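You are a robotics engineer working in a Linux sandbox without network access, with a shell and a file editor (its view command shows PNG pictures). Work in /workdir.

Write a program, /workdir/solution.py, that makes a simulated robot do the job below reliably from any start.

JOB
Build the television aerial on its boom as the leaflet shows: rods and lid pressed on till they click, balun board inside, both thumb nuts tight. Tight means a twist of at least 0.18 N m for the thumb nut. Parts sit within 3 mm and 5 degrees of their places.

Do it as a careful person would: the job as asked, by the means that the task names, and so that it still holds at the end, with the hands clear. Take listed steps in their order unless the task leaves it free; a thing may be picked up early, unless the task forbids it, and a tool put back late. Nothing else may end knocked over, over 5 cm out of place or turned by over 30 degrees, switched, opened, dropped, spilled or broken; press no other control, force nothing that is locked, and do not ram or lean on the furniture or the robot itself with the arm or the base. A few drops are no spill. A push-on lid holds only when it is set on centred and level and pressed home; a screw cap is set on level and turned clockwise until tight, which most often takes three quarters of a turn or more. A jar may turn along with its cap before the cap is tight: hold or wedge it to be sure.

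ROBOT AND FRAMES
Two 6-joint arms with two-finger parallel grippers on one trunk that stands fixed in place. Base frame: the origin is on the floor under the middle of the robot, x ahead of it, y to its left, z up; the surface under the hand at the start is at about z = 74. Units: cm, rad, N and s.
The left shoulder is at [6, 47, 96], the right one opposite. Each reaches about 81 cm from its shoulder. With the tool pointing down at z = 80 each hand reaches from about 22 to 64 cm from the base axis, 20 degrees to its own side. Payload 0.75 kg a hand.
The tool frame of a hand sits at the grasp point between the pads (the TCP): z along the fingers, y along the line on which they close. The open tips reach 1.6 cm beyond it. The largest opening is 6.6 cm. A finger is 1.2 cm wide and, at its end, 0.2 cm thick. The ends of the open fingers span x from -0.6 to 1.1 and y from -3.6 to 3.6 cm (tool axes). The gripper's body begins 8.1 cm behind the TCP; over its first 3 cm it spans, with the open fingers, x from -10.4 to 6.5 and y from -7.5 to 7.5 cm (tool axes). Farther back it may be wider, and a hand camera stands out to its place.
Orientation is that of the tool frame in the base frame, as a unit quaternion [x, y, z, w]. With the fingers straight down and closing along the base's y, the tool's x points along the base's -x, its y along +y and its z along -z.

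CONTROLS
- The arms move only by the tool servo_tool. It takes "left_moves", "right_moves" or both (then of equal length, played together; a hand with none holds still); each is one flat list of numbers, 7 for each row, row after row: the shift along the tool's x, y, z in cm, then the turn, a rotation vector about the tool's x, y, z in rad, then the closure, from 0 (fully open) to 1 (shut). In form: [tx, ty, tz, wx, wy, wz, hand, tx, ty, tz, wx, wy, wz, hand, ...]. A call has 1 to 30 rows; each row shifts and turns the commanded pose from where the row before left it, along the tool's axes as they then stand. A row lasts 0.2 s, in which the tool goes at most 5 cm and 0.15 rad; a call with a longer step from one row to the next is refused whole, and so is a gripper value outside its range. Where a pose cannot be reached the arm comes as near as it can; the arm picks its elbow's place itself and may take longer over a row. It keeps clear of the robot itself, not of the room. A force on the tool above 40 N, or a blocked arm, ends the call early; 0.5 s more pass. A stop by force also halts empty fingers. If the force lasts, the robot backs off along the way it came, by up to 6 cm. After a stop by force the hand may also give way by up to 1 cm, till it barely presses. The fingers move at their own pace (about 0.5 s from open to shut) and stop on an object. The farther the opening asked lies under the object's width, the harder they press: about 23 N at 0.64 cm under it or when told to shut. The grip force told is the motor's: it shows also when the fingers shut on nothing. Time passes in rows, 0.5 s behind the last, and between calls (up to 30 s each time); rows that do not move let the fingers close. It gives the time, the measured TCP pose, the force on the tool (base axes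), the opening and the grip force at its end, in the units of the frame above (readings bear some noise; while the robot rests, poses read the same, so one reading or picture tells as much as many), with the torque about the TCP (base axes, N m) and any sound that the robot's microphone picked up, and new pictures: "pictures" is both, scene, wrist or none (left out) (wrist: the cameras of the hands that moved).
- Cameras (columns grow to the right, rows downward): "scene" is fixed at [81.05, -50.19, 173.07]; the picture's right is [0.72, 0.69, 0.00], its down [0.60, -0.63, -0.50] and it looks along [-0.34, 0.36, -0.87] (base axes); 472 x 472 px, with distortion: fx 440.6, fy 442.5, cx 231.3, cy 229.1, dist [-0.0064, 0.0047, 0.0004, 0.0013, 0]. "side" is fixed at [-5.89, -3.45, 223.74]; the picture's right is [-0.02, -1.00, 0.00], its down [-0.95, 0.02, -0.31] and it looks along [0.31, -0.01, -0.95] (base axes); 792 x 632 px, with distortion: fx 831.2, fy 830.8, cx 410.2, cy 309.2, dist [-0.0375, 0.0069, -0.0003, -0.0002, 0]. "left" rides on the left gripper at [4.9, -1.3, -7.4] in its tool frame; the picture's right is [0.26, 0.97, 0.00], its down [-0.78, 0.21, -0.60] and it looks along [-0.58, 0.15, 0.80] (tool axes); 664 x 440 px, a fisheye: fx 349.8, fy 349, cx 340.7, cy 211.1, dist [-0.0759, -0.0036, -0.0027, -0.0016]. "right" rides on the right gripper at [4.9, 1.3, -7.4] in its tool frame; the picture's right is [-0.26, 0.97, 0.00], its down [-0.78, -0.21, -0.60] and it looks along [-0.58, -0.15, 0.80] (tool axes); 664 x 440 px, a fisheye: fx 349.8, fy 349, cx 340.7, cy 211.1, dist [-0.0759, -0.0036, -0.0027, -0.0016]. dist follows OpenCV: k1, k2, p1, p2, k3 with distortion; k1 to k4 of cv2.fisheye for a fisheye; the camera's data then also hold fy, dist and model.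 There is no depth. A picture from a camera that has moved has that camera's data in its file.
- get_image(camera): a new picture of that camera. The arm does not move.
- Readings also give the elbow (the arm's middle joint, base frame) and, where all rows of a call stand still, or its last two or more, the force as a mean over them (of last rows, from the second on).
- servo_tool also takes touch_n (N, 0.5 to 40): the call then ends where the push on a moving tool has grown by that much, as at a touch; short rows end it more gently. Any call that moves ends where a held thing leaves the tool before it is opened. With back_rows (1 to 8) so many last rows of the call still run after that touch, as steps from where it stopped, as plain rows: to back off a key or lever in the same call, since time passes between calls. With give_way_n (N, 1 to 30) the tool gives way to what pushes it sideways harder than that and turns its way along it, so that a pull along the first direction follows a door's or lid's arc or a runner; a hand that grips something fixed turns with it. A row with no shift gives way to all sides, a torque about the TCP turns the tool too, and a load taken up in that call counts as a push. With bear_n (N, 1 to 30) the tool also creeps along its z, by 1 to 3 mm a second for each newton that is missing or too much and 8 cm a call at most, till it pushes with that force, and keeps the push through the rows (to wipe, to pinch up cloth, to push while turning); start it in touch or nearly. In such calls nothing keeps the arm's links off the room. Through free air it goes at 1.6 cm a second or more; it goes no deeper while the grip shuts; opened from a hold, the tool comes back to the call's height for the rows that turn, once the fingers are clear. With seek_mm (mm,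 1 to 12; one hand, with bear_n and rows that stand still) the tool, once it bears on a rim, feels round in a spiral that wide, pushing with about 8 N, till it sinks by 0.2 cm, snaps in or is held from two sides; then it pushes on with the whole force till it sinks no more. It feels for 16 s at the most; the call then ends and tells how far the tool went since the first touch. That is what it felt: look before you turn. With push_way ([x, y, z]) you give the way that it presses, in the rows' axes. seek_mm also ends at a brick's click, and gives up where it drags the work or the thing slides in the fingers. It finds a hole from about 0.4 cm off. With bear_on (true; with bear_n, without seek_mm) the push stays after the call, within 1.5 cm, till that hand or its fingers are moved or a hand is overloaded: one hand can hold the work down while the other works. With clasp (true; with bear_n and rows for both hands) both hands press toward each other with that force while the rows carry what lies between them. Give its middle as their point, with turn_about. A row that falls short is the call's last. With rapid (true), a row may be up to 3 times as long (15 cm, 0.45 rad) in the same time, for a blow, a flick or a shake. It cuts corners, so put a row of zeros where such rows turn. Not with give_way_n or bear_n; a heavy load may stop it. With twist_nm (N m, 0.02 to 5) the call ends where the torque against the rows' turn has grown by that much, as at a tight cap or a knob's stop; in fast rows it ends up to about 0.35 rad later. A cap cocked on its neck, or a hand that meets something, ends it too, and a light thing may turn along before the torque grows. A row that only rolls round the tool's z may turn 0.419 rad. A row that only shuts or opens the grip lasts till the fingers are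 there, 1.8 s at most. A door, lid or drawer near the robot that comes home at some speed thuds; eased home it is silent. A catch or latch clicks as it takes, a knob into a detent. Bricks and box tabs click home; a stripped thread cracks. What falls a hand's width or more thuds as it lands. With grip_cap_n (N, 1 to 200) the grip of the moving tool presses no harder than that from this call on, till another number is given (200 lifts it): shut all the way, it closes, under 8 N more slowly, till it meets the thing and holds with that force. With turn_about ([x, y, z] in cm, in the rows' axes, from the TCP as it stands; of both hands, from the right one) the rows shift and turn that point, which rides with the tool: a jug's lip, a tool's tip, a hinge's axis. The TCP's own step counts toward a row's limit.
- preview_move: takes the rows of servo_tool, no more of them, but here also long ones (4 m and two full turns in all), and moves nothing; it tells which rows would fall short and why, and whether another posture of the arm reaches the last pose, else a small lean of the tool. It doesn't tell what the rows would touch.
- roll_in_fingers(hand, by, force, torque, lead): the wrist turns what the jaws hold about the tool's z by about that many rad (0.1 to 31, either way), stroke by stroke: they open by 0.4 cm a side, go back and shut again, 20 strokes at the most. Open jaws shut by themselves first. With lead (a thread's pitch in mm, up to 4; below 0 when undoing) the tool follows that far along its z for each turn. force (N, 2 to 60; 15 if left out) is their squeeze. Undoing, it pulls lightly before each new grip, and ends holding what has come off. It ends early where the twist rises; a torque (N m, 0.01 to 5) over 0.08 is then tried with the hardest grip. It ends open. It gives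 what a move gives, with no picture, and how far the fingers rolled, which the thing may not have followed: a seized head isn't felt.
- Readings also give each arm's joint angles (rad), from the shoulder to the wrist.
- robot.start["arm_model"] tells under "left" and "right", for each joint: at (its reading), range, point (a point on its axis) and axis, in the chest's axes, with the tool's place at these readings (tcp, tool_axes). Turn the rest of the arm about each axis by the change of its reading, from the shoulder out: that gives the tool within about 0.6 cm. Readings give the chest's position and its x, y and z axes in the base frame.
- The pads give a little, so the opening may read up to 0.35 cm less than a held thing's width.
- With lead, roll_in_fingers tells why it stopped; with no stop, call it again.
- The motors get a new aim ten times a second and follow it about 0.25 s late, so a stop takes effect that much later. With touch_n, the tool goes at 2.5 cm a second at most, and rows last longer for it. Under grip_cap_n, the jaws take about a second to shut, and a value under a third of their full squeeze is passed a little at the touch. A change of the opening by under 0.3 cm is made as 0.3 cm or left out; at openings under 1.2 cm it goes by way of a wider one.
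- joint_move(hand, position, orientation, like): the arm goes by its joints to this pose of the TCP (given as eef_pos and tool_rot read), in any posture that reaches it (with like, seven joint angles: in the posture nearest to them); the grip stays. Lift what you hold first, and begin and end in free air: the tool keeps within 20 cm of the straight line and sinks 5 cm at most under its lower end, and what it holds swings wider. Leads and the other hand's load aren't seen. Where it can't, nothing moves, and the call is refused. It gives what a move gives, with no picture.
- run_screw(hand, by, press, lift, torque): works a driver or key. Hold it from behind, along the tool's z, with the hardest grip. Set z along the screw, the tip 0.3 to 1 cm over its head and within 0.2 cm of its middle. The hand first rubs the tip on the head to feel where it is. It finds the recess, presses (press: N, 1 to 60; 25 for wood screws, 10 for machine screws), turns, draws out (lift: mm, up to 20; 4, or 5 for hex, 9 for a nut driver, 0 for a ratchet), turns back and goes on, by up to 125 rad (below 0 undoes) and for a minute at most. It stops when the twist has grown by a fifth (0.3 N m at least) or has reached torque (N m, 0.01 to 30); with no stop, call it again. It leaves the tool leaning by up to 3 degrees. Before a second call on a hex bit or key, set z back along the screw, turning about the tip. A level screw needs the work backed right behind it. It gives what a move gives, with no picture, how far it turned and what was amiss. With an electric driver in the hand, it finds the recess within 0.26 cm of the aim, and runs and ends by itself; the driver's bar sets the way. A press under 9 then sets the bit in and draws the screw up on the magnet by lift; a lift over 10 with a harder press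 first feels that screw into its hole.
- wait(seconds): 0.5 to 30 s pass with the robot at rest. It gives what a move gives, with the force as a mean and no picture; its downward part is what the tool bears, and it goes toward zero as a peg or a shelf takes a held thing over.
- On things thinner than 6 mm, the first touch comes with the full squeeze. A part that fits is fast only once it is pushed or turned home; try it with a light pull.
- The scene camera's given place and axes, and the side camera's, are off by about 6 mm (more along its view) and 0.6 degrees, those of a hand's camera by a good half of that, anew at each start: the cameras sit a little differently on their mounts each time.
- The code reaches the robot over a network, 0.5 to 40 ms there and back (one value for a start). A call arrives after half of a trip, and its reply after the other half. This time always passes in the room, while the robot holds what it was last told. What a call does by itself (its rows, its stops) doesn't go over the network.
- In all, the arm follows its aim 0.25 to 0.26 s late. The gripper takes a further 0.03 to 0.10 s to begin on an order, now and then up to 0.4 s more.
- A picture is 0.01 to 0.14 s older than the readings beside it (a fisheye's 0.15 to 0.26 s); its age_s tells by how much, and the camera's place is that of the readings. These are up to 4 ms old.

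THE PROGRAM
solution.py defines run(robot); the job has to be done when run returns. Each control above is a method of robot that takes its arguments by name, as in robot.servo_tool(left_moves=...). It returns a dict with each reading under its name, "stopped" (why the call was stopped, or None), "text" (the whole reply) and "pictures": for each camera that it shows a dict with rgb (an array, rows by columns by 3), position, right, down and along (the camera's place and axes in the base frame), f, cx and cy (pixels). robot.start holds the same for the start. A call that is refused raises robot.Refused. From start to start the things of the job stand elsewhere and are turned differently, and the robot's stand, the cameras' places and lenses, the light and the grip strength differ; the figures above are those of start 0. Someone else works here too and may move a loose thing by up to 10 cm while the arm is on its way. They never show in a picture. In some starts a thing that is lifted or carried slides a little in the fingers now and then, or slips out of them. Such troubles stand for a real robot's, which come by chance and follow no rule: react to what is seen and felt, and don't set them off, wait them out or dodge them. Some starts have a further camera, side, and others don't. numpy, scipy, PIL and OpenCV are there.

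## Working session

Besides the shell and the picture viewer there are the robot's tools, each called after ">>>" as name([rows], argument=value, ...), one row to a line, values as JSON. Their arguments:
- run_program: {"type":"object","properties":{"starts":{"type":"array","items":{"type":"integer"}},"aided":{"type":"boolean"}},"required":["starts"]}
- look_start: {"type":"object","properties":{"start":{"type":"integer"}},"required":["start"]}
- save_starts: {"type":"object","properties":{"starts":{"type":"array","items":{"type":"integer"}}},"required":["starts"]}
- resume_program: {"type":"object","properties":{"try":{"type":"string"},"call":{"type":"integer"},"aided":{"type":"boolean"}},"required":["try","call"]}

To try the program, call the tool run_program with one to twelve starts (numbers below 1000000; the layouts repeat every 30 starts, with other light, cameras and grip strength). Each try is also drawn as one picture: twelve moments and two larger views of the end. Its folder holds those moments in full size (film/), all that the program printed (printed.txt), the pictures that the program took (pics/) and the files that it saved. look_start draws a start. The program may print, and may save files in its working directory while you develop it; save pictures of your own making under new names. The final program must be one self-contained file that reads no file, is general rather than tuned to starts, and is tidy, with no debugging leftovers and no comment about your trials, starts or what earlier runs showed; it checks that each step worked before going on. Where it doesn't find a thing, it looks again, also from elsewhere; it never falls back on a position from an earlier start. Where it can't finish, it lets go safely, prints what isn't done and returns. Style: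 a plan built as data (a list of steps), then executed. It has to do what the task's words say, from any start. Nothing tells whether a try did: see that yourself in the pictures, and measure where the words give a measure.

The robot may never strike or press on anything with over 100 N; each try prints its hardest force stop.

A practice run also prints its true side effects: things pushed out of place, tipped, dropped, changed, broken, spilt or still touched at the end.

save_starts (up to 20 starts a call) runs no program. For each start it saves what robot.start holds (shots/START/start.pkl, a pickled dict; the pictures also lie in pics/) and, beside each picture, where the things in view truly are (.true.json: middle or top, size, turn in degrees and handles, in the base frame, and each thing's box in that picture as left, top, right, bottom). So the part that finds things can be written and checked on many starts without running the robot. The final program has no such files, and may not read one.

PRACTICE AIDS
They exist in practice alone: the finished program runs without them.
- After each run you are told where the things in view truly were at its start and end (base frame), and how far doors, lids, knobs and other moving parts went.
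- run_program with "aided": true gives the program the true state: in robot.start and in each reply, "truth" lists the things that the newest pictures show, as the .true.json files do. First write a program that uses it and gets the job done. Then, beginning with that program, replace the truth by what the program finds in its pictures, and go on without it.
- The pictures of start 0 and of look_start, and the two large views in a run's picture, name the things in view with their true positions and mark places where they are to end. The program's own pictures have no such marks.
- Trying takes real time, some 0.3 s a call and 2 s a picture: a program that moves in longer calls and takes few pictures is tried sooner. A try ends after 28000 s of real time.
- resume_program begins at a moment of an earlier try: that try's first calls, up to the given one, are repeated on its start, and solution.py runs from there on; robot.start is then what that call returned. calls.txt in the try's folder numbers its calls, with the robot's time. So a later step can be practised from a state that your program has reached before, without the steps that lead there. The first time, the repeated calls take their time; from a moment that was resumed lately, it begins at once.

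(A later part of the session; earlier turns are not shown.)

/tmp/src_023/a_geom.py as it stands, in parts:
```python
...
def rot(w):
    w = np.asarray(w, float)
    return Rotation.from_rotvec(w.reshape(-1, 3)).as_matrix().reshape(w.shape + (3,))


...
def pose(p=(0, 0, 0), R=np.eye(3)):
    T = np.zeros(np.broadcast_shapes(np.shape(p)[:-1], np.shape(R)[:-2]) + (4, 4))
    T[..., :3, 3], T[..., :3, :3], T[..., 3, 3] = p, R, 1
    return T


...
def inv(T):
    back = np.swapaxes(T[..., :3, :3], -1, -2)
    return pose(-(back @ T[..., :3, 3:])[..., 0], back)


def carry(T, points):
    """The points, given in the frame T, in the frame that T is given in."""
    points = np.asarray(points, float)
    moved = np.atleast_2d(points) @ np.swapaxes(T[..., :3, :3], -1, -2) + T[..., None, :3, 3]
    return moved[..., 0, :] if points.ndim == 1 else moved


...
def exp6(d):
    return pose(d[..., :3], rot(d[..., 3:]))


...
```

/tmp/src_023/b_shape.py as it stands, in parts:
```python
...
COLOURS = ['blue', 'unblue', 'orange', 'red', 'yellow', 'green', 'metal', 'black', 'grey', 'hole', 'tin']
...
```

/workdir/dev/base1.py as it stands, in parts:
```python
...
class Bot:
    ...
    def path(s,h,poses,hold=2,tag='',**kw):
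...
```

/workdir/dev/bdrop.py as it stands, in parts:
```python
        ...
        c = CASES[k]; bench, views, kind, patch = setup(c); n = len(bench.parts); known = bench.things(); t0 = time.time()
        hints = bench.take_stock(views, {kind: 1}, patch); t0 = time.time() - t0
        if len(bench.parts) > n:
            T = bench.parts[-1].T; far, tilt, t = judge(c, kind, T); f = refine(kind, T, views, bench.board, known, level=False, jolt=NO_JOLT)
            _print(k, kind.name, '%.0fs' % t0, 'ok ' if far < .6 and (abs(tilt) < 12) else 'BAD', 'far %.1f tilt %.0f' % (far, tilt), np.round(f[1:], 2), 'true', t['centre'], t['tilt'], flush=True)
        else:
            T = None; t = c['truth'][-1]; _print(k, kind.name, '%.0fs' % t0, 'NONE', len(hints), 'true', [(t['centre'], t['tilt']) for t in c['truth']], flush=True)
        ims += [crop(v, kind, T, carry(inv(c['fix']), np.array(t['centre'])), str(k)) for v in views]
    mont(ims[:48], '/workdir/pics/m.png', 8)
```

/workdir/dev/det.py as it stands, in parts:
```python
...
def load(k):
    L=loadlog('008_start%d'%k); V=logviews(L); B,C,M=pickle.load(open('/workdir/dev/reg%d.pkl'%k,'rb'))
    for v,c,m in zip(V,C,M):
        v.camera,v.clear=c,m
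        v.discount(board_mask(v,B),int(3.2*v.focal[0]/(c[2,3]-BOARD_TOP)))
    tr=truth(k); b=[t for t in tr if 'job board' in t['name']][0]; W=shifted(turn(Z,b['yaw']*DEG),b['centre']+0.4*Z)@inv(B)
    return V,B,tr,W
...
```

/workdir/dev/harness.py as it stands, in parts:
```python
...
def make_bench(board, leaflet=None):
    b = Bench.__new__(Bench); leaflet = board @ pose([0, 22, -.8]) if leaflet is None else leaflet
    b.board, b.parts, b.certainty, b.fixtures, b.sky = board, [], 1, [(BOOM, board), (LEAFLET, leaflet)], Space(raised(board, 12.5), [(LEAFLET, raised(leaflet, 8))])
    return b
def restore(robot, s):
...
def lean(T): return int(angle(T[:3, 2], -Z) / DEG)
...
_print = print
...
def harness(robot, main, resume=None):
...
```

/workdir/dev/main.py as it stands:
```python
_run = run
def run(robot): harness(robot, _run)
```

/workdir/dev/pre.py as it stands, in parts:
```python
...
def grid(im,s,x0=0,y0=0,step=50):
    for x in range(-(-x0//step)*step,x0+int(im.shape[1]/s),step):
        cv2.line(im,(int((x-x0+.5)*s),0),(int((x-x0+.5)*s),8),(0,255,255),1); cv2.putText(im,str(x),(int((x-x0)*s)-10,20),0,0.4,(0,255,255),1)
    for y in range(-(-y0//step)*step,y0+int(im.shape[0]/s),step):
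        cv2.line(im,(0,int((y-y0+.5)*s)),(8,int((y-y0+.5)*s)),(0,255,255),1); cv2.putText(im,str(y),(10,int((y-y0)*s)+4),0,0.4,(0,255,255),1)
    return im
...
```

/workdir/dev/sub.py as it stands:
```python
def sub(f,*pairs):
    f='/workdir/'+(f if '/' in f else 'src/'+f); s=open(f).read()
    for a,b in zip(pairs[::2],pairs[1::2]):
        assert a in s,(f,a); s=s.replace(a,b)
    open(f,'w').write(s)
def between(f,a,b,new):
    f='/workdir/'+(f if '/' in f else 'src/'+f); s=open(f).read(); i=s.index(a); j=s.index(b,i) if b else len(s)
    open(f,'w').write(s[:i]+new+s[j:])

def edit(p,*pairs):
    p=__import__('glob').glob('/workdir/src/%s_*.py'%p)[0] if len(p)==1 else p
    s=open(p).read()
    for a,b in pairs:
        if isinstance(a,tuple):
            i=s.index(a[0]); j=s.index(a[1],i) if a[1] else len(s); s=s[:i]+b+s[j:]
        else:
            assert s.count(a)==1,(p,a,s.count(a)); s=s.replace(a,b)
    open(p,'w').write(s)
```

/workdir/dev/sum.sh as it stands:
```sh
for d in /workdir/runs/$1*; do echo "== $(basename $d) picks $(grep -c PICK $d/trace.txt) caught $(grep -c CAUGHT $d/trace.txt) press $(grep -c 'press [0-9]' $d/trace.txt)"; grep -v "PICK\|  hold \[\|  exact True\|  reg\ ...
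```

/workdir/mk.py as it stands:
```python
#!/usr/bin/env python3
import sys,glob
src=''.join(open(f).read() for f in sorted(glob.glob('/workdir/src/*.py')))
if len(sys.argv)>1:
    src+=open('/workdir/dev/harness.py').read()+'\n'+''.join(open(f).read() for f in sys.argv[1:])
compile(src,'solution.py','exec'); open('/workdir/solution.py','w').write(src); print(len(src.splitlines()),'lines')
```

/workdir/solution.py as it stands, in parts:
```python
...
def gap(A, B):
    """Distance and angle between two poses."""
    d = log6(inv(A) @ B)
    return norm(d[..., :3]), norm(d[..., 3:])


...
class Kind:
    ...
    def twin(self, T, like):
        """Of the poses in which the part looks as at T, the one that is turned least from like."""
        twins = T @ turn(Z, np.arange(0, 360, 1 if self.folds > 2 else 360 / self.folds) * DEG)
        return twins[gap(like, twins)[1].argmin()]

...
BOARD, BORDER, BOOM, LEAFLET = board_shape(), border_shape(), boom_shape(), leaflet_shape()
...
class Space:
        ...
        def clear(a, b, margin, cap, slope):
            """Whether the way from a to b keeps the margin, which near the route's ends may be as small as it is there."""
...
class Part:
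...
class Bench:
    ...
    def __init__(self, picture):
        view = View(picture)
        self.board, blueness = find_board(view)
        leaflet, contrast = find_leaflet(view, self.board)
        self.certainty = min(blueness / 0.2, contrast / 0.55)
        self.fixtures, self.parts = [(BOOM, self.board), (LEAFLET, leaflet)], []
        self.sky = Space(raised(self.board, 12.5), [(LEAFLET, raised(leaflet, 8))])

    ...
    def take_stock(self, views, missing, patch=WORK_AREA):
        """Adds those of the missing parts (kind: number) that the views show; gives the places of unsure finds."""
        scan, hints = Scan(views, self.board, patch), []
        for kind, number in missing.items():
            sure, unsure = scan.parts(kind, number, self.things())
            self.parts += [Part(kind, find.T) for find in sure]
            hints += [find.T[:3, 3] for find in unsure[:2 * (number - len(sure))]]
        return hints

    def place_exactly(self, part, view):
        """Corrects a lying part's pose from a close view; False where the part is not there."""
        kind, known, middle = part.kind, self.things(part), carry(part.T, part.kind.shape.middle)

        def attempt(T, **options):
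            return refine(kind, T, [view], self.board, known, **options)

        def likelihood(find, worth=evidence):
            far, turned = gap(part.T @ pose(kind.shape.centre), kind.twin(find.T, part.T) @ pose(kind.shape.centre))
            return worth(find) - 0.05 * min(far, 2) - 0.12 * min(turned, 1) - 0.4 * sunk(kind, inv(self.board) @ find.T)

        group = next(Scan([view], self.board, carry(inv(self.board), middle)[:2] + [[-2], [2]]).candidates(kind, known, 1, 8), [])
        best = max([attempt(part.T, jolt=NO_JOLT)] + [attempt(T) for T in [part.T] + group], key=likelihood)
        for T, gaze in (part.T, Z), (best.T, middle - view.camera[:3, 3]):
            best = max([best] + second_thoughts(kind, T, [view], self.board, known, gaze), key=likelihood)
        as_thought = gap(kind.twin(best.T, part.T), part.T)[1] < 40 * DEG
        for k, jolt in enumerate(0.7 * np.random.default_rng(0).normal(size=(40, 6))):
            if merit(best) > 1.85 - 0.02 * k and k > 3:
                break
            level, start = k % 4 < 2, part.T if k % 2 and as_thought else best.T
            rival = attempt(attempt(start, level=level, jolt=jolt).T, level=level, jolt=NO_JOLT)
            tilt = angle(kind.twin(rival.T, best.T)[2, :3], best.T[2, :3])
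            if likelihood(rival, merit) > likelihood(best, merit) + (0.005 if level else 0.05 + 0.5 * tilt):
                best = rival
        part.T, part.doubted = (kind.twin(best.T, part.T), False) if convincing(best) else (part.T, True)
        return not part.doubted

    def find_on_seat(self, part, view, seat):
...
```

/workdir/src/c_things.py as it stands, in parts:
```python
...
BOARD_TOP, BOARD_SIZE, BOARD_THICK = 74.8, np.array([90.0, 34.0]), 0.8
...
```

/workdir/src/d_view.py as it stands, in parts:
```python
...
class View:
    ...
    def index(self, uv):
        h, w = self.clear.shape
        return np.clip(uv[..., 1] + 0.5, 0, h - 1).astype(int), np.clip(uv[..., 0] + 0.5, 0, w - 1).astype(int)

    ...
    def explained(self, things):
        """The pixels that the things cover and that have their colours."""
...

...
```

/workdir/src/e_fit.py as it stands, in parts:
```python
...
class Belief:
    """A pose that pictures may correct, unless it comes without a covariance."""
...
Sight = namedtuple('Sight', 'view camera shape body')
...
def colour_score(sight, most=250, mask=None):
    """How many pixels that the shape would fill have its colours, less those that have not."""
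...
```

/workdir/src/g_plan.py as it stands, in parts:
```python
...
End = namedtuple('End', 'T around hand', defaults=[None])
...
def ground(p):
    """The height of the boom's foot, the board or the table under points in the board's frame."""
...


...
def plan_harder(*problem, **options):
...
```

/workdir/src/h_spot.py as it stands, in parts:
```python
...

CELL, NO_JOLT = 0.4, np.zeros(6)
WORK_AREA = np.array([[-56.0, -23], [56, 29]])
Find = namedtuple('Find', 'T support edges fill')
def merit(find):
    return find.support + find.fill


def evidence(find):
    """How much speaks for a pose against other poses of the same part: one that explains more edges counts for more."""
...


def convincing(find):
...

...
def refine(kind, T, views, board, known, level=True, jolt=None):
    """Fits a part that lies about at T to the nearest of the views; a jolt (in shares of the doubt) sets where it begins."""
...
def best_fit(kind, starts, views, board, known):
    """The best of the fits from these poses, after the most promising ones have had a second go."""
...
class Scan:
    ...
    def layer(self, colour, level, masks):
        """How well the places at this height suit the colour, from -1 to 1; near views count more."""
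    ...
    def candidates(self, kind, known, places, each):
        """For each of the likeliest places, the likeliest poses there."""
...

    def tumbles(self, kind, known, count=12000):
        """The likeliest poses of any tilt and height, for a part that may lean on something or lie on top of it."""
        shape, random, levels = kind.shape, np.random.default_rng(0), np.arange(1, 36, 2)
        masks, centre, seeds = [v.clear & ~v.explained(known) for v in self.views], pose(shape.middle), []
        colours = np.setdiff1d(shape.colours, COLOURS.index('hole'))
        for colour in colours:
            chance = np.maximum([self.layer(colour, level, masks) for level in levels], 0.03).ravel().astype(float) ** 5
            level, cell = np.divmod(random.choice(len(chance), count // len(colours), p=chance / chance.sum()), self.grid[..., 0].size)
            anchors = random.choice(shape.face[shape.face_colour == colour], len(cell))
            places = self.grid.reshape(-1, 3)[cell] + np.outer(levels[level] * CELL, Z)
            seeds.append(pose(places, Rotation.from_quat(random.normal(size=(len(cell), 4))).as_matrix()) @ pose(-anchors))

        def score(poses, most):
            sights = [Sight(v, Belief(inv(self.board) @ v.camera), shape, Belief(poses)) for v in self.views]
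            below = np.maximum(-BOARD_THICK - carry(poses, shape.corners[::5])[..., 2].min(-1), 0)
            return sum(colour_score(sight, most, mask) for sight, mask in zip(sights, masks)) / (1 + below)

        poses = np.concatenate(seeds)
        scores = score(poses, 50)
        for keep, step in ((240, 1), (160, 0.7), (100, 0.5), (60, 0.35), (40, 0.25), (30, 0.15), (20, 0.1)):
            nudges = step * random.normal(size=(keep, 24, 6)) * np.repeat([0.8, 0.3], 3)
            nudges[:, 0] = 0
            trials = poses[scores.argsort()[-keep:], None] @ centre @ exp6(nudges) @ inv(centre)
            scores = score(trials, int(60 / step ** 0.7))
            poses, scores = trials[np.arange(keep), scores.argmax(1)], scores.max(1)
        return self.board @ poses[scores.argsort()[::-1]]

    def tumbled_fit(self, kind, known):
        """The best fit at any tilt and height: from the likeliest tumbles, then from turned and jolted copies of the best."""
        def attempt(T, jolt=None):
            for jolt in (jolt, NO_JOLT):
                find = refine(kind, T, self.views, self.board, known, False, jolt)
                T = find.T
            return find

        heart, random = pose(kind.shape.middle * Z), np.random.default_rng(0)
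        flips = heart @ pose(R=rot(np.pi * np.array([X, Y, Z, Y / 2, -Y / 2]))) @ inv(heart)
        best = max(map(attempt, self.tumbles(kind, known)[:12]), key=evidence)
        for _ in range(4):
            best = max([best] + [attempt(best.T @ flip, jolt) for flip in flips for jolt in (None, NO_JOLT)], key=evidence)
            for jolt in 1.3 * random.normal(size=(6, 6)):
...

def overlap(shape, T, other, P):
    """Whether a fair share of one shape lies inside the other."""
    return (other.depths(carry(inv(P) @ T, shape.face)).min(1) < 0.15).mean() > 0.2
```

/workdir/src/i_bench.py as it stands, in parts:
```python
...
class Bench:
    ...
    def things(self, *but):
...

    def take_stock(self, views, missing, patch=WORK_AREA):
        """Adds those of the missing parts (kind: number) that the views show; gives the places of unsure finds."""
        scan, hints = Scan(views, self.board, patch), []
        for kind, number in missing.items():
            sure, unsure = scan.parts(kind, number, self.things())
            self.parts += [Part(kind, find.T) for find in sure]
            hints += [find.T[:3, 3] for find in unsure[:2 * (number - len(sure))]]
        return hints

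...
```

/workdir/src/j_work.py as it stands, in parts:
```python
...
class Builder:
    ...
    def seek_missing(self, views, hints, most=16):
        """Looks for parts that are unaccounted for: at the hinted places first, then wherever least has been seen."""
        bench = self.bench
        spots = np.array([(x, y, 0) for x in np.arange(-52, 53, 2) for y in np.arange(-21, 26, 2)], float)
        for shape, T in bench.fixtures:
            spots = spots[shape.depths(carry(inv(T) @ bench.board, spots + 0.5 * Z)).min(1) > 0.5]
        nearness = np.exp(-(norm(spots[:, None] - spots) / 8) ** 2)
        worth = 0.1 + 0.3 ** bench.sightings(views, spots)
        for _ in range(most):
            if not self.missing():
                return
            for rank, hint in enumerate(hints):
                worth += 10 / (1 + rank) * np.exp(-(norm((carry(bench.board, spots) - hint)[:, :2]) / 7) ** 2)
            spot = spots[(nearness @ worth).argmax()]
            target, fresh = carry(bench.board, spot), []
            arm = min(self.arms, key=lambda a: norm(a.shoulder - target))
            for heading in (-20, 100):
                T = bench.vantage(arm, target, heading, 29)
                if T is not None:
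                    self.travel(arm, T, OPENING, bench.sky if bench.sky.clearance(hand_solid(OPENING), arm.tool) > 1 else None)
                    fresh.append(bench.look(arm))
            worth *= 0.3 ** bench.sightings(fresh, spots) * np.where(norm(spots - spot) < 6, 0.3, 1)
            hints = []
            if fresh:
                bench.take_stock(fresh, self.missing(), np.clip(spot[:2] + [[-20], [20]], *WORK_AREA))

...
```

View /workdir/pics/m.png

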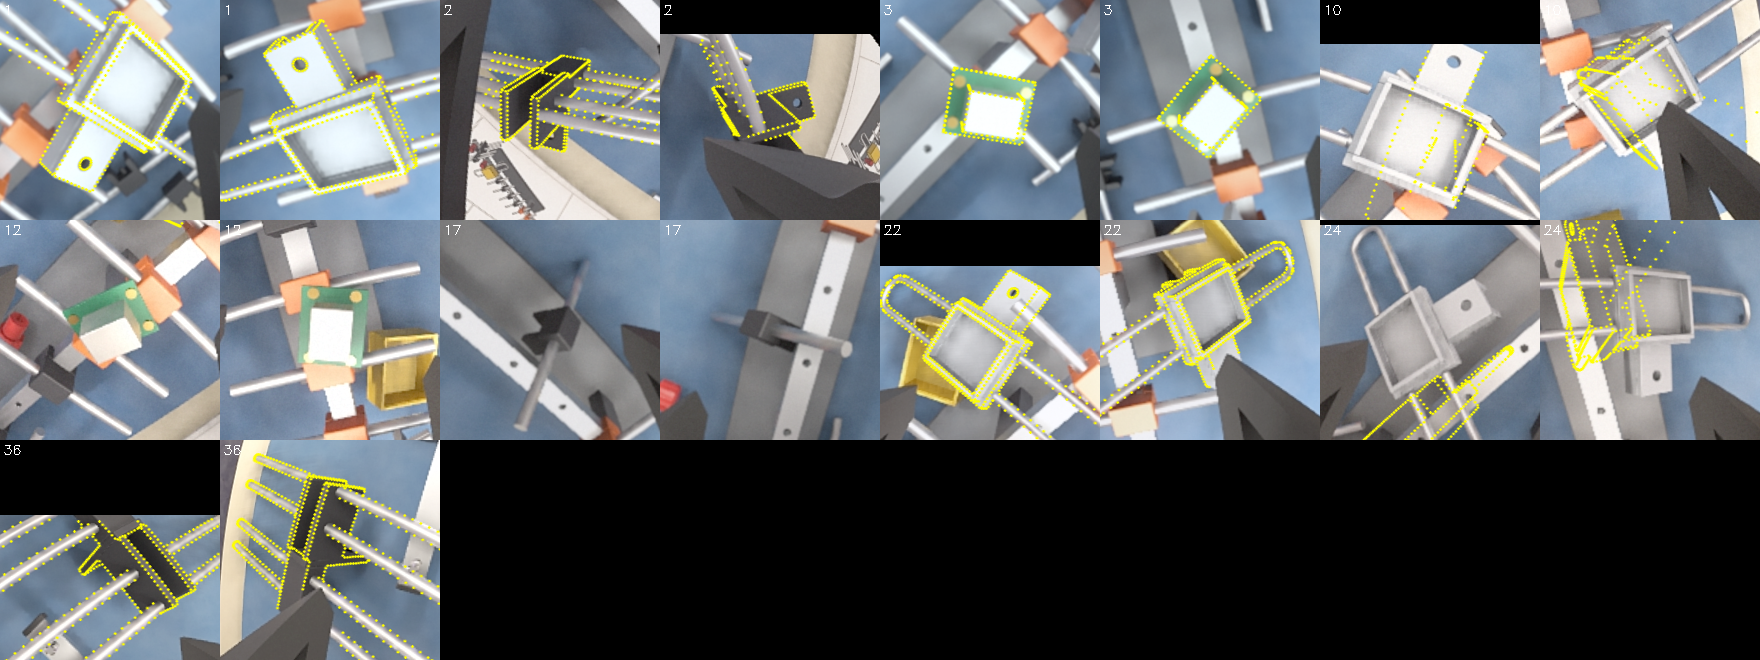

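```bash
cd /workdir && export OMP_NUM_THREADS=1 && python3 - <<'EOF'
import sys; sys.path.append('dev')
from sub import edit
edit('h',
 ("CELL, NO_JOLT = 0.4, np.zeros(6)\n", "CELL, NO_JOLT, RANDOM = 0.4, np.zeros(6), np.random.default_rng(0)\n"),
 (("    def tumbles(self", "def overlap("), '''    def tumbles(self, kind, known, count=12000):
        """The likeliest poses of any tilt and height, for a part that may lean on something or lie on top of it."""
        shape, levels, seeds = kind.shape, np.arange(1, 36, 2), []
        masks, centre = [v.clear & ~v.explained(known) for v in self.views], pose(shape.middle)
        colours = np.setdiff1d(shape.colours, COLOURS.index('hole'))
        for colour in colours:
            chance = np.maximum([self.layer(colour, level, masks) for level in levels], 0.03).ravel().astype(float) ** 5
            drawn = RANDOM.choice(len(chance), count // len(colours), p=chance / chance.sum())
            level, cell = np.divmod(drawn, self.grid[..., 0].size)
            places = self.grid.reshape(-1, 3)[cell] + np.outer(levels[level] * CELL, Z)
            attitudes = Rotation.from_quat(RANDOM.normal(size=(len(cell), 4))).as_matrix()
            seeds.append(pose(places, attitudes) @ pose(-RANDOM.choice(shape.face[shape.face_colour == colour], len(cell))))

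        def score(poses, most):
            sights = [Sight(v, Belief(inv(self.board) @ v.camera), shape, Belief(poses)) for v in self.views]
            below = np.maximum(-BOARD_THICK - carry(poses, shape.corners[::5])[..., 2].min(-1), 0)
            return sum(colour_score(sight, most, mask) for sight, mask in zip(sights, masks)) / (1 + below)

        poses = np.concatenate(seeds)
        scores = score(poses, 50)
        for keep, step in ((240, 1), (160, 0.7), (100, 0.5), (60, 0.35), (40, 0.25), (30, 0.15), (20, 0.1)):
            nudges = step * RANDOM.normal(size=(keep, 24, 6)) * np.repeat([0.8, 0.3], 3)
            nudges[:, 0] = 0
            trials = poses[scores.argsort()[-keep:], None] @ centre @ exp6(nudges) @ inv(centre)
            scores = score(trials, int(60 / step ** 0.7))
            poses, scores = trials[np.arange(keep), scores.argmax(1)], scores.max(1)
        return self.board @ poses[scores.argsort()[::-1]]

    def tumbled(self, kind, known):
        """A clear fit at any tilt and height, or None: from the likeliest tumbles, then from flips and jolts of the best."""
        def attempt(T, jolt=None):
            rough = refine(kind, T, self.views, self.board, known, False, jolt)
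            return refine(kind, rough.T, self.views, self.board, known, False, NO_JOLT)

        heart = pose(kind.shape.middle * Z)
        flips = heart @ pose(R=rot(np.pi * np.array([X, Y, Z, Y / 2, -Y / 2]))) @ inv(heart)
        for _ in range(2):
            best = max(map(attempt, self.tumbles(kind, known)[:12]), key=evidence)
            for _ in range(3 if merit(best) > 0.8 else 0):
                best = max([best] + [attempt(best.T @ flip, jolt) for flip in flips for jolt in (None, NO_JOLT)], key=evidence)
                for jolt in 1.3 * RANDOM.normal(size=(6, 6)):
                    best = max(best, attempt(best.T, jolt), key=evidence)
            if min(best.support, best.fill) > 0.67 and best.edges > 9 * kind.shape.radius:
                return best
        return None

    def parts(self, kind, number, known, fallen, spare=3):
        """Up to so many parts of this kind that the views show beyond doubt, besides the known things; and unsure finds."""
        finds = [best_fit(kind, group, self.views, self.board, known) for group in self.candidates(kind, known, number + spare, 8)]
        finds, sure, unsure = sorted(finds, key=merit, reverse=True), [], []
        if fallen and not any(merit(find) > 1.65 for find in finds) and (odd := self.tumbled(kind, known)):
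            finds.insert(sum(evidence(find) > evidence(odd) - 0.2 for find in finds), odd)
        for find in finds:
            if not any(overlap(kind.shape, find.T, *thing) for thing in known + [(kind.shape, t.T) for t in sure]):
                (sure if convincing(find) else unsure).append(find)
        return sure[:number], [find for find in unsure if merit(find) > 0.8]


'''))
edit('i', ("    def take_stock(self, views, missing, patch=WORK_AREA):", "    def take_stock(self, views, missing, patch=WORK_AREA, fallen=False):"),
  ("scan.parts(kind, number, self.things())", "scan.parts(kind, number, self.things(), fallen)"))
edit('j', ("np.clip(spot[:2] + [[-20], [20]], *WORK_AREA))", "np.clip(spot[:2] + [[-20], [20]], *WORK_AREA), fallen=True)"))
edit('dev/bdrop.py', ("bench.take_stock(views, {kind: 1}, patch)", "bench.take_stock(views, {kind: 1}, patch, True)"),
 ("'true', t['centre'], t['tilt'], flush=True)\n", """'true', t['centre'], t['tilt'], flush=True)
            if far < .6 and ground(carry(inv(bench.board) @ T, kind.shape.centre)) + {'reflector': 5.5}.get(kind.name, 2.6) < carry(inv(bench.board) @ T, kind.shape.centre)[2]:
                S = pickle.load(open('/workdir/runs/%s/states.pkl' % c['run'], 'rb')); b = restore(None, S[max(S)]); b.bench = bench; part = bench.parts[-1]
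                space = bench.space(part); t0 = time.time(); ch = plan_harder(b.arms, kind, [End(T, space)], [], space)
                _print('       plan', ch and ('%.1f' % ch.cost, [(h.arm.side, h.grasp.width, h.grasp.penalty, lean(h.source @ h.grasp.T)) for h in ch.hops]), '%.0fs' % (time.time() - t0))
"""))
EOF
(python3 dev/bdrop.py $(seq 0 19) > /tmp/b0.txt 2>&1 & python3 dev/bdrop.py $(seq 20 39) > /tmp/b1.txt 2>&1; wait); cat /tmp/b0.txt /tmp/b1.txt
```

```text
0 long rod 1s ok  far 0.2 tilt 0 [  0.87 169.25   0.89] true [40.2, 3.7, 75.7] 90
1 dipole 15s ok  far 0.1 tilt -1 [  0.79 781.88   0.94] true [47.7, 23.5, 86.7] 26
       plan ('10.8', [('left', 2.6, 0, 25)]) 1s
2 reflector 11s ok  far 0.1 tilt 1 [  0.85 479.71   0.95] true [56.7, -6.2, 82.2] 161
       plan None 1s
3 balun board 6s ok  far 0.0 tilt 0 [  0.87 208.72   0.87] true [46.4, 14.1, 86.5] 0
       plan ('10.4', [('left', 2.0, 0, 0)]) 0s
4 long rod 6s ok  far 0.2 tilt -0 [  0.75 164.06   0.88] true [50.8, 1.4, 79.8] 68
       plan None 8s
5 thumb nut 0s ok  far 0.1 tilt -1 [ 0.88 71.24  0.92] true [38.2, -15.5, 76.1] 90
6 lid 8s ok  far 0.1 tilt 1 [  0.74 323.03   0.99] true [42.3, 16.8, 86.9] 120
       plan ('18.5', [('left', 2.6, 3.0, 35)]) 1s
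7 thumb nut 0s ok  far 0.1 tilt -2 [ 0.89 68.99  0.95] true [43.1, -4.5, 77.2] 90
8 thumb nut 5s ok  far 0.1 tilt -0 [ 0.82 43.86  0.87] true [45.5, -31.3, 76.1] 90
9 long rod 5s ok  far 0.1 tilt -1 [  0.83 215.13   0.99] true [50.1, -11.6, 84.8] 44
       plan ('16.2', [('right', 0.8, np.float64(5.0), 28)]) 1s
10 dipole 19s NONE 2 true [([42.5, 17.5, 86.4], 8)]
11 lid 12s ok  far 0.2 tilt 1 [  0.79 135.98   0.75] true [41.3, 12.4, 77.0] 155
12 balun board 7s BAD far 19.0 tilt 113 [ 0.43 15.87  0.76] true [45.1, 6.3, 86.5] 0
13 short rod 3s ok  far 0.2 tilt -4 [ 0.7  31.25  0.82] true [30.3, -11.0, 76.3] 180
14 thumb nut 0s ok  far 0.1 tilt 1 [ 0.79 64.69  0.96] true [35.4, -11.7, 76.1] 90
15 long rod 2s ok  far 0.1 tilt -1 [  0.81 162.07   0.97] true [52.1, -17.7, 76.3] 180
16 long rod 5s ok  far 0.2 tilt -0 [  0.81 228.34   0.84] true [49.5, 15.9, 84.7] 9
       plan ('10.9', [('left', 1.8, 0, 14)]) 0s
17 long rod 1s NONE 1 true [([49.5, 15.9, 84.7], 9), ([43.5, -3.9, 80.7], 57)]
18 lid 2s BAD far 0.2 tilt -159 [ 0.9  74.56  0.92] true [39.0, 5.4, 76.7] 170
19 long rod 1s ok  far 0.1 tilt 0 [  0.78 130.45   0.94] true [37.5, -15.5, 75.7] 90
20 thumb nut 2s NONE 0 true [([66.5, -13.8, 75.3], 90)]
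21 balun board 1s ok  far 0.1 tilt 0 [ 0.85 27.7   0.78] true [59.7, 14.3, 75.9] 0
22 dipole 12s ok  far 0.1 tilt 1 [  0.79 661.57   0.99] true [40.1, 10.5, 80.3] 32
       plan ('12.3', [('left', 5.0, 1.5, 22)]) 1s
23 short rod 1s ok  far 0.1 tilt 1 [  0.77 103.25   0.92] true [40.2, -11.6, 76.3] 74
24 dipole 20s ok  far 0.1 tilt 0 [  0.77 669.16   0.99] true [41.8, 5.9, 81.1] 35
       plan ('11.4', [('left', 2.6, 0, 35)]) 0s
25 lid 3s BAD far 0.1 tilt -179 [ 0.91 78.97  0.94] true [55.5, 17.5, 76.1] 180
26 thumb nut 6s ok  far 0.1 tilt -0 [ 0.69 55.16  0.93] true [57.3, -2.6, 76.1] 90
27 reflector 9s ok  far 0.5 tilt -1 [  0.75 581.51   0.93] true [54.6, -33.7, 77.9] 129
28 balun board 2s ok  far 0.1 tilt -0 [ 0.99 91.42  0.99] true [40.4, 21.0, 75.9] 180
29 long rod 5s ok  far 0.1 tilt -1 [  0.82 132.65   0.87] true [49.3, 21.0, 80.8] 59
       plan ('19.6', [('left', 0.8, np.float64(6.800000000000001), 6)]) 3s
30 thumb nut 5s ok  far 0.1 tilt -0 [ 0.8 63.7  0.9] true [53.9, -17.7, 76.1] 90
31 lid 3s ok  far 0.1 tilt 0 [  0.95 127.59   0.92] true [36.0, 10.0, 77.3] 90
32 thumb nut 2s NONE 0 true [([38.7, -3.0, 76.1], 90), ([55.2, -47.1, 75.3], 90)]
33 thumb nut 0s ok  far 0.2 tilt -0 [ 0.8  68.03  0.93] true [38.7, -3.0, 76.1] 90
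34 dipole 3s ok  far 0.3 tilt -1 [  0.88 235.     0.94] true [62.5, 30.5, 76.2] 180
35 balun board 4s ok  far 0.1 tilt -1 [ 0.65 92.99  0.92] true [38.3, 2.3, 76.1] 111
36 reflector 11s ok  far 0.0 tilt -1 [  0.84 758.39   0.96] true [39.1, -25.3, 78.4] 93
37 long rod 4s ok  far 0.2 tilt -1 [  0.8  183.21   0.95] true [49.0, -18.0, 80.4] 70
       plan ('19.2', [('right', 0.8, np.float64(5.859999999999999), 21)]) 3s
38 long rod 5s ok  far 0.1 tilt 0 [  0.8  131.47   0.79] true [49.0, 21.3, 82.0] 106
       plan ('24.4', [('left', 0.8, np.float64(6.300000000000001), 27)]) 4s
39 long rod 5s ok  far 0.0 tilt 1 [  0.82 171.51   0.93] true [50.2, -6.5, 81.6] 89
       plan ('23.2', [('right', 0.8, np.float64(6.300000000000001), 54)]) 3s
```

```bash
cd /workdir && export OMP_NUM_THREADS=1 && python3 - <<'EOF'
import sys; sys.path.append('dev')
from sub import edit
edit('i',
 ("        self.fixtures, self.parts = [(BOOM, self.board), (LEAFLET, leaflet)], []\n",
  "        self.fixtures, self.parts, self.letdowns = [(BOOM, self.board), (LEAFLET, leaflet)], [], []\n"),
 ("""            self.parts += [Part(kind, find.T) for find in sure]
""", """            self.parts += [Part(kind, find.T) for find in sure
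                           if merit(find) > 1.5 or sum(gap(find.T, T)[0] < 3 for T in self.letdowns) < 2]
"""),
 ('''        """Adds those of the missing parts (kind: number) that the views show; gives the places of unsure finds."""''',
  '''        """Adds those of the missing parts (kind: number) that the views show; gives the places of unsure finds.

        A weak find is passed over where closer looks have twice shown nothing."""'''),
 ("""        part.T, part.doubted = (kind.twin(best.T, part.T), False) if convincing(best) else (part.T, True)
        return not part.doubted
""", """        part.doubted = not convincing(best)
        if part.doubted:
            self.letdowns.append(part.T)
        else:
            part.T = kind.twin(best.T, part.T)
        return not part.doubted
"""))
edit('j', ("*WORK_AREA), fallen=True)\n", "*WORK_AREA), fallen=True)\n        bench.letdowns.clear()\n"))
edit('dev/harness.py', ("    b.board, b.parts, b.certainty,", "    b.letdowns = []; b.board, b.parts, b.certainty,"))
EOF
./mk.py dev/main.py && python3 -c "
import ast;ast.parse(open('solution.py').read())" && cp -r src old/src_030
```

```text
2387 lines
```

>>> run_program(starts=[117,118,119,114,112], aided=true)

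```text
start 117: the program ran to its end; ended at 1753 s after 921 calls; force stops 0; side effects: none; picture: runs/030_start117/film.png
truly, at the start (base frame, cm): dipole middle [53.2, 30.2, 76.2], turned 95.0 degrees; balun board middle [36.9, 32.7, 75.9], turned 37.0 degrees; reflector grid middle [49.0, -42.3, 80.2], turned -90.0 degrees; short director rod middle [33.8, 0.6, 75.7], turned -59.0 degrees; short director rod middle [32.0, -9.6, 75.7], turned -70.0 degrees; short director rod middle [30.8, -26.7, 75.7], turned 7.0 degrees; short director rod middle [30.8, -40.6, 75.7], turned 133.0 degrees; long director rod middle [60.1, 5.3, 75.7], turned 3.0 degrees; long director rod middle [55.0, -21.0, 75.7], turned 1.0 degrees; long director rod middle [62.0, -19.1, 75.7], turned -5.0 degrees; long director rod middle [57.4, -50.9, 75.7], turned -116.0 degrees; dipole lid middle [36.3, 16.2, 76.1], turned 51.0 degrees; thumb nut middle [33.0, -53.4, 75.5], turned -160.0 degrees; thumb nut middle [38.1, -28.9, 76.1], turned 150.0 degrees; aerial boom middle [46.0, -7.5, 80.0], turned -90.0 degrees; blue job board middle [46.0, -7.5, 74.4], turned -90.0 degrees
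truly, at the end (base frame, cm): dipole middle [46.0, -21.6, 83.7], turned -90.0 degrees; balun board middle [45.9, -19.9, 85.2], turned 90.0 degrees; reflector grid middle [46.0, -31.1, 83.5], turned -90.0 degrees; short director rod middle [46.0, 8.8, 83.9], turned 90.0 degrees; short director rod middle [46.0, 4.2, 83.9], turned 90.0 degrees; short director rod middle [46.0, 18.0, 83.9], turned 90.0 degrees; short director rod middle [46.0, 13.4, 83.9], turned 90.0 degrees; long director rod middle [46.0, -9.6, 83.9], turned 90.0 degrees; long director rod middle [46.0, -5.0, 83.9], turned 90.0 degrees; long director rod middle [46.0, -0.4, 83.9], turned 90.0 degrees; long director rod middle [46.0, -14.2, 83.9], turned 90.0 degrees; dipole lid middle [46.0, -20.0, 85.7], turned -90.0 degrees; thumb nut middle [46.0, -33.2, 85.8], turned 100.0 degrees; thumb nut middle [46.0, -24.5, 85.8], turned 55.0 degrees

start 118: the program ran to its end; ended at 1525 s after 776 calls; force stops 0; side effects: none; picture: runs/030_start118/film.png
truly, at the start (base frame, cm): dipole middle [59.2, 40.2, 76.2], turned 72.0 degrees; balun board middle [29.1, 44.9, 75.9], turned 178.0 degrees; reflector grid middle [43.7, -43.9, 80.2], turned -91.0 degrees; short director rod middle [37.4, 15.9, 75.7], turned 174.0 degrees; short director rod middle [30.4, 2.2, 75.7], turned 11.0 degrees; short director rod middle [32.3, -11.5, 76.3], turned 0.0 degrees; short director rod middle [48.5, -34.1, 75.7], turned 89.0 degrees; long director rod middle [59.7, 22.5, 76.3], turned 0.0 degrees; long director rod middle [57.1, 4.4, 75.7], turned -160.0 degrees; long director rod middle [56.7, -24.7, 75.7], turned 42.0 degrees; long director rod middle [54.0, -38.0, 76.3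], turned 90.0 degrees; dipole lid middle [28.7, 29.4, 76.1], turned -96.0 degrees; thumb nut middle [32.4, -37.1, 76.1], turned 95.0 degrees; thumb nut middle [38.8, -20.5, 76.1], turned 79.0 degrees; aerial boom middle [46.0, 2.5, 80.0], turned -90.0 degrees; blue job board middle [46.0, 2.5, 74.4], turned -90.0 degrees
truly, at the end (base frame, cm): dipole middle [46.0, -11.6, 83.7], turned -90.0 degrees; balun board middle [46.1, -9.9, 85.2], turned 90.0 degrees; reflector grid middle [46.0, -21.0, 83.5], turned -90.0 degrees; short director rod middle [46.0, 18.8, 83.9], turned 90.0 degrees; short director rod middle [46.0, 23.4, 83.9], turned 90.0 degrees; short director rod middle [46.1, 28.0, 83.9], turned 90.0 degrees; short director rod middle [46.0, 14.2, 83.9], turned 90.0 degrees; long director rod middle [46.0, 9.6, 83.9], turned 90.0 degrees; long director rod middle [46.0, 5.0, 83.9], turned 90.0 degrees; long director rod middle [46.0, 0.4, 83.9], turned 90.0 degrees; long director rod middle [46.0, -4.2, 83.9], turned 90.0 degrees; dipole lid middle [46.0, -10.0, 85.7], turned 90.0 degrees; thumb nut middle [46.0, -23.2, 85.8], turned 54.0 degrees; thumb nut middle [46.0, -14.5, 85.8], turned 84.0 degrees

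start 119: the program ran to its end; ended at 1408 s after 720 calls; force stops 0; side effects: none; picture: runs/030_start119/film.png
truly, at the start (base frame, cm): dipole middle [50.6, 36.0, 76.2], turned 89.0 degrees; balun board middle [34.7, 30.4, 75.9], turned 96.0 degrees; reflector grid middle [49.0, -32.3, 80.2], turned -90.0 degrees; short director rod middle [37.1, 18.2, 75.7], turned 2.0 degrees; short director rod middle [33.0, 1.8, 75.7], turned 21.0 degrees; short director rod middle [32.4, -7.4, 75.7], turned -101.0 degrees; short director rod middle [37.5, -38.0, 76.3], turned 90.0 degrees; long director rod middle [58.0, 14.6, 75.7], turned 6.0 degrees; long director rod middle [56.0, -17.2, 75.7], turned -1.0 degrees; long director rod middle [60.1, -15.8, 75.7], turned -2.0 degrees; long director rod middle [54.0, -38.0, 76.3], turned 90.0 degrees; dipole lid middle [50.1, 48.4, 76.0], turned -36.0 degrees; thumb nut middle [27.0, -27.3, 75.3], turned 108.0 degrees; thumb nut middle [55.2, -47.1, 75.3], turned 129.0 degrees; aerial boom middle [46.0, 2.5, 80.0], turned -90.0 degrees; blue job board middle [46.0, 2.5, 74.4], turned -90.0 degrees
truly, at the end (base frame, cm): dipole middle [46.0, -11.7, 83.7], turned -90.0 degrees; balun board middle [46.1, -10.0, 85.2], turned 90.0 degrees; reflector grid middle [46.0, -21.0, 83.5], turned -90.0 degrees; short director rod middle [46.1, 18.8, 83.9], turned 90.0 degrees; short director rod middle [46.1, 28.0, 83.9], turned 90.0 degrees; short director rod middle [46.0, 14.2, 83.9], turned 90.0 degrees; short director rod middle [46.1, 23.4, 83.9], turned -90.0 degrees; long director rod middle [46.0, 9.6, 83.9], turned 90.0 degrees; long director rod middle [46.0, 0.4, 83.9], turned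 90.0 degrees; long director rod middle [46.0, 5.0, 83.9], turned 90.0 degrees; long director rod middle [46.0, -4.2, 83.9], turned -90.0 degrees; dipole lid middle [46.0, -10.1, 85.7], turned -90.0 degrees; thumb nut middle [46.0, -23.2, 85.8], turned 25.0 degrees; thumb nut middle [46.0, -14.5, 85.8], turned -158.0 degrees
truly, parts that move: brown mailer right inner wall turns from 90 (shut) to 0 (open) degrees: 0 at the start, 0 to 0 on the way, 0 at the end

start 114: the program ran to its end; ended at 1515 s after 767 calls; force stops 0; side effects: none; picture: runs/030_start114/film.png
truly, at the start (base frame, cm): dipole middle [55.7, 27.0, 76.2], turned 89.0 degrees; balun board middle [28.4, 30.2, 75.7], turned -168.0 degrees; reflector grid middle [49.0, -42.3, 80.2], turned -90.0 degrees; short director rod middle [33.4, 17.5, 75.7], turned -78.0 degrees; short director rod middle [28.0, 2.2, 75.4], turned -180.0 degrees; short director rod middle [33.6, -10.4, 75.7], turned 64.0 degrees; short director rod middle [32.6, -54.9, 75.5], turned -111.0 degrees; long director rod middle [58.2, 13.2, 75.7], turned -162.0 degrees; long director rod middle [59.7, -5.5, 76.3], turned 0.0 degrees; long director rod middle [53.2, -16.9, 75.7], turned 3.0 degrees; long director rod middle [56.2, -51.3, 75.7], turned 92.0 degrees; dipole lid middle [40.4, 38.6, 75.9], turned 155.0 degrees; thumb nut middle [32.2, -31.2, 76.1], turned 164.0 degrees; thumb nut middle [36.1, -20.9, 76.1], turned 86.0 degrees; aerial boom middle [46.0, -7.5, 80.0], turned -90.0 degrees; blue job board middle [46.0, -7.5, 74.4], turned -90.0 degrees
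truly, at the end (base frame, cm): dipole middle [46.0, -21.7, 83.7], turned -90.0 degrees; balun board middle [46.1, -20.1, 85.2], turned 90.0 degrees; reflector grid middle [46.0, -31.0, 83.5], turned -90.0 degrees; short director rod middle [46.0, 8.8, 83.9], turned 90.0 degrees; short director rod middle [46.1, 18.0, 83.9], turned 90.0 degrees; short director rod middle [46.0, 13.4, 83.9], turned 90.0 degrees; short director rod middle [46.0, 4.2, 83.9], turned -90.0 degrees; long director rod middle [46.0, -9.6, 83.9], turned 90.0 degrees; long director rod middle [46.0, -14.2, 83.9], turned 90.0 degrees; long director rod middle [46.0, -0.4, 83.9], turned 90.0 degrees; long director rod middle [46.0, -5.0, 83.9], turned 90.0 degrees; dipole lid middle [46.0, -20.1, 85.7], turned -90.0 degrees; thumb nut middle [46.0, -24.5, 85.8], turned 54.0 degrees; thumb nut middle [46.0, -33.2, 85.8], turned 55.0 degrees
truly, parts that move: brown mailer right inner wall turns from 90 (shut) to 0 (open) degrees: 0 at the start, 0 to 0 on the way, 0 at the end

start 112: the program ran to its end; ended at 1349 s after 699 calls; force stops 0; side effects: none; picture: runs/030_start112/film.png
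truly, at the start (base frame, cm): dipole middle [60.0, 29.9, 76.2], turned -98.0 degrees; balun board middle [30.0, 28.9, 75.9], turned 140.0 degrees; reflector grid middle [49.0, -42.3, 80.2], turned -90.0 degrees; short director rod middle [32.7, -4.0, 75.7], turned -73.0 degrees; short director rod middle [32.2, -11.0, 75.7], turned 93.0 degrees; short director rod middle [30.6, -23.8, 75.7], turned -2.0 degrees; short director rod middle [37.4, -52.6, 75.7], turned -135.0 degrees; long director rod middle [53.8, 2.3, 75.7], turned -17.0 degrees; long director rod middle [59.7, -5.5, 76.3], turned 0.0 degrees; long director rod middle [59.7, -23.5, 76.3], turned 0.0 degrees; long director rod middle [54.0, -48.0, 76.3], turned 90.0 degrees; dipole lid middle [40.9, 38.0, 76.0], turned -155.0 degrees; thumb nut middle [36.4, -24.7, 76.1], turned 71.0 degrees; thumb nut middle [34.7, -30.3, 76.1], turned 94.0 degrees; aerial boom middle [46.0, -7.5, 80.0], turned -90.0 degrees; blue job board middle [46.0, -7.5, 74.4], turned -90.0 degrees
truly, at the end (base frame, cm): dipole middle [46.0, -21.7, 83.7], turned -90.0 degrees; balun board middle [46.0, -20.0, 85.2], turned 90.0 degrees; reflector grid middle [45.9, -31.1, 83.5], turned -90.0 degrees; short director rod middle [46.1, 13.4, 83.9], turned 90.0 degrees; short director rod middle [46.1, 18.0, 83.9], turned 90.0 degrees; short director rod middle [46.0, 4.2, 83.9], turned 91.0 degrees; short director rod middle [46.0, 8.8, 83.9], turned 90.0 degrees; long director rod middle [46.0, -5.0, 83.9], turned 90.0 degrees; long director rod middle [46.0, -0.4, 83.9], turned -90.0 degrees; long director rod middle [46.0, -9.6, 83.9], turned 90.0 degrees; long director rod middle [46.0, -14.2, 83.9], turned 90.0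 degrees; dipole lid middle [45.9, -20.1, 85.7], turned 90.0 degrees; thumb nut middle [45.9, -24.5, 85.8], turned 88.0 degrees; thumb nut middle [45.9, -33.2, 85.8], turned 53.0 degrees
truly, parts that move: brown mailer right inner wall turns from 90 (shut) to 0 (open) degrees: 0 at the start, 0 to 0 on the way, 0 at the end
```

```bash
cd /workdir && sh dev/sum.sh 030 30; cat /tmp/c.py; python3 /tmp/c.py 030 2>&1 | tail -20
```

```text
== 030_start112 picks 32 caught 0 press 25
73 209 press on the four short rods: the short rod has slid too far in the fingers
427 849   exact False [0.0 0.0 0.0|0.0 0.0 0.0] sup 0.00 fill 0.00 n 58
427 849 tighten the dipole's thumb nut: the thumb nut is not where it lay
431 859 stock 14
502 1010 STOP stopped in row 18 (right hand): the torque grew by the amount asked; the commanded pose is now the measured one
513 1020 twists True 0.06 [-0.06 -0.02 -0.    0.03  0.17  0.26  0.29  0.33]
679 1328 STOP stopped in row 10 (right hand): the torque grew by the amount asked; the commanded pose is now the measured one
695 1340 twists True 0.07 [0.19 0.24 0.29 0.21 0.15 0.23 0.28 0.32]
== 030_start114 picks 37 caught 0 press 25
151 351 press on the four short rods: the short rod lies differently
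307 643 stock 14
559 1130 STOP stopped in row 18 (right hand): the torque grew by the amount asked; the commanded pose is now the measured one
568 1139 twists True 0.08 [-0.04 -0.04 -0.05  0.15  0.18  0.21  0.28  0.33]
647 1291   exact False [0.0 0.0 0.0|0.0 0.0 0.0] sup 0.26 fill 0.59 n 272
647 1291 set the reflector on its stud: the reflector is not where it lay
651 1302 stock 14
751 1495 STOP stopped in row 16 (right hand): the torque grew by the amount asked; the commanded pose is now the measured one
763 1506 twists True 0.08 [-0.06  0.13  0.13  0.15  0.22  0.22  0.28  0.35]
== 030_start117 picks 42 caught 8 press 25
44 132 STOP stopped in row 5 (left hand): the held thing left the tool; the commanded pose is now the measured one
44 132 press on the four short rods: stopped in row 5 (left hand): the held thing left the tool; the commanded pose is now the measured one
51 144 stock 14
170 384 press on the four short rods: the short rod has slid too far in the fingers
412 829 press on the four long rods: the long rod lies differently
414 840 press on the four long rods: the long rod lies differently
583 1175 STOP stopped in row 18 (right hand): the torque grew by the amount asked; the commanded pose is now the measured one
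596 1188 twists True 0.06 [-0.03 -0.01  0.13  0.15  0.15  0.23  0.32  0.31]
658 1293 lay the balun board in: the balun board does not go on
708 1375 lay the balun board in: the balun board does not go on
907 1735 STOP stopped in row 12 (right hand): the torque grew by the amount asked; the commanded pose is now the measured one
917 1744 twists True 0.08 [-0.05 -0.07 -0.04  0.17  0.22  0.29  0.27  0.33]
== 030_start118 picks 36 caught 1 press 25
38 128 stock 14
74 229 STOP stopped in row 7 (left hand): the held thing left the tool; the commanded pose is now the measured one
74 229 SOUND heard thud
74 229 press on the four short rods: stopped in row 7 (left hand): the held thing left the tool; the commanded pose is now the measured one
81 242 stock 14
214 483 press on the four short rods: the short rod has slid too far in the fingers
224 512 stock 14
389 820 press on the four long rods: the long rod has slid too far in the fingers
556 1129 STOP stopped in row 18 (right hand): the torque grew by the amount asked; the commanded pose is now the measured one
568 1140 twists True 0.07 [-0.03 -0.04 -0.06  0.18  0.19  0.23  0.29  0.37]
594 1189 STOP stopped in row 7 (right hand): the held thing left the tool; the commanded pose is now the measured one
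594 1189 SOUND heard thud
594 1189 lay the balun board in: stopped in row 7 (right hand): the held thing left the tool; the commanded pose is now the measured one
601 1201 stock 14
757 1503 STOP stopped in row 10 (right hand): the torque grew by the amount asked; the commanded pose is now the measured one
772 1516 twists True 0.07 [0.2  0.21 0.25 0.27 0.21 0.21 0.3  0.33]
== 030_start119 picks 34 caught 1 press 25
132 319   exact False [0.0 0.0 0.0|0.0 0.0 0.0] sup 0.00 fill 0.00 n 120
132 319 press on the four short rods: the short rod is not where it lay
136 332 stock 14
511 1045 STOP stopped in row 19 (right hand): the torque grew by the amount asked; the commanded pose is now the measured one
521 1054 twists True 0.07 [-0.01 -0.03  0.07  0.17  0.15  0.24  0.32  0.34]
699 1386 STOP stopped in row 10 (right hand): the torque grew by the amount asked; the commanded pose is now the measured one
716 1399 twists True 0.08 [0.17 0.22 0.19 0.06 0.18 0.26 0.27 0.31]
import pickle,glob,re,collections
C=collections.Counter(); ex={}
for f in sorted(glob.glob('runs/0[12]*_start*/log.pkl')):
    if int(f[5:8])<17: continue
    L=pickle.load(open(f,'rb'))
    for i,e in enumerate(L):
        for l in (e['r'].get('text') or '').split('\n'):
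            k=re.sub(r'[-\d.]+','#',l)
            if re.match(r'(t:|left_|right_|chest|stops so far|(left|right) joints allow|truth)',l): continue
            k=k[:110]
            C[k]+=1; ex.setdefault(k,[]).append((f[5:-8],i,l[-30:]))
for k,n in C.most_common(): print(n,k, ex[k][:12] if 'lean' in k or n<4 else '')
594 hardest press of base, trunk or arm so far: # N 
299 heard: snap 
56 stopped in row # (right hand): the torque grew by the amount asked; the commanded pose is now the measured one 
19 the right forearm leant on something, up to # N [('020_start42', 204, 'leant on something, up to 12 N'), ('020_start42', 205, ' leant on something, up to 8 N'), ('020_start42', 206, 'leant on something, up to 10 N'), ('028_start84', 200, 'leant on something, up to 15 N'), ('028_start84', 201, ' leant on something, up to 5 N'), ('028_start84', 202, 'leant on something, up to 25 N'), ('028_start84', 203, ' leant on something, up to 7 N'), ('028_start84', 204, 'leant on something, up to 35 N'), ('028_start84', 205, 'leant on something, up to 10 N'), ('028_start84', 206, 'leant on something, up to 36 N'), ('028_start84', 207, 'leant on something, up to 11 N'), ('028_start84', 208, 'leant on something, up to 16 N')]
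11 stopped in row # (right hand): the held thing left the tool; the commanded pose is now the measured one 
10 heard: thud 
7 stopped in row # (left hand): the held thing left the tool; the commanded pose is now the measured one 
4 stopped in row # (right hand): the arm was blocked; the commanded pose is now the measured one 
4 stopped in row # (right hand): the arm was blocked (forearm on something outside); the commanded pose is now t 
2 heard: pop [('025_start30', 377, 'heard: pop'), ('026_start33', 13, 'heard: pop')]
1 stopped in row # (right hand): the force on the tool changed by as much as was asked; the commanded pose now l [('028_start82', 665, ', as far along as the tool got')]
```

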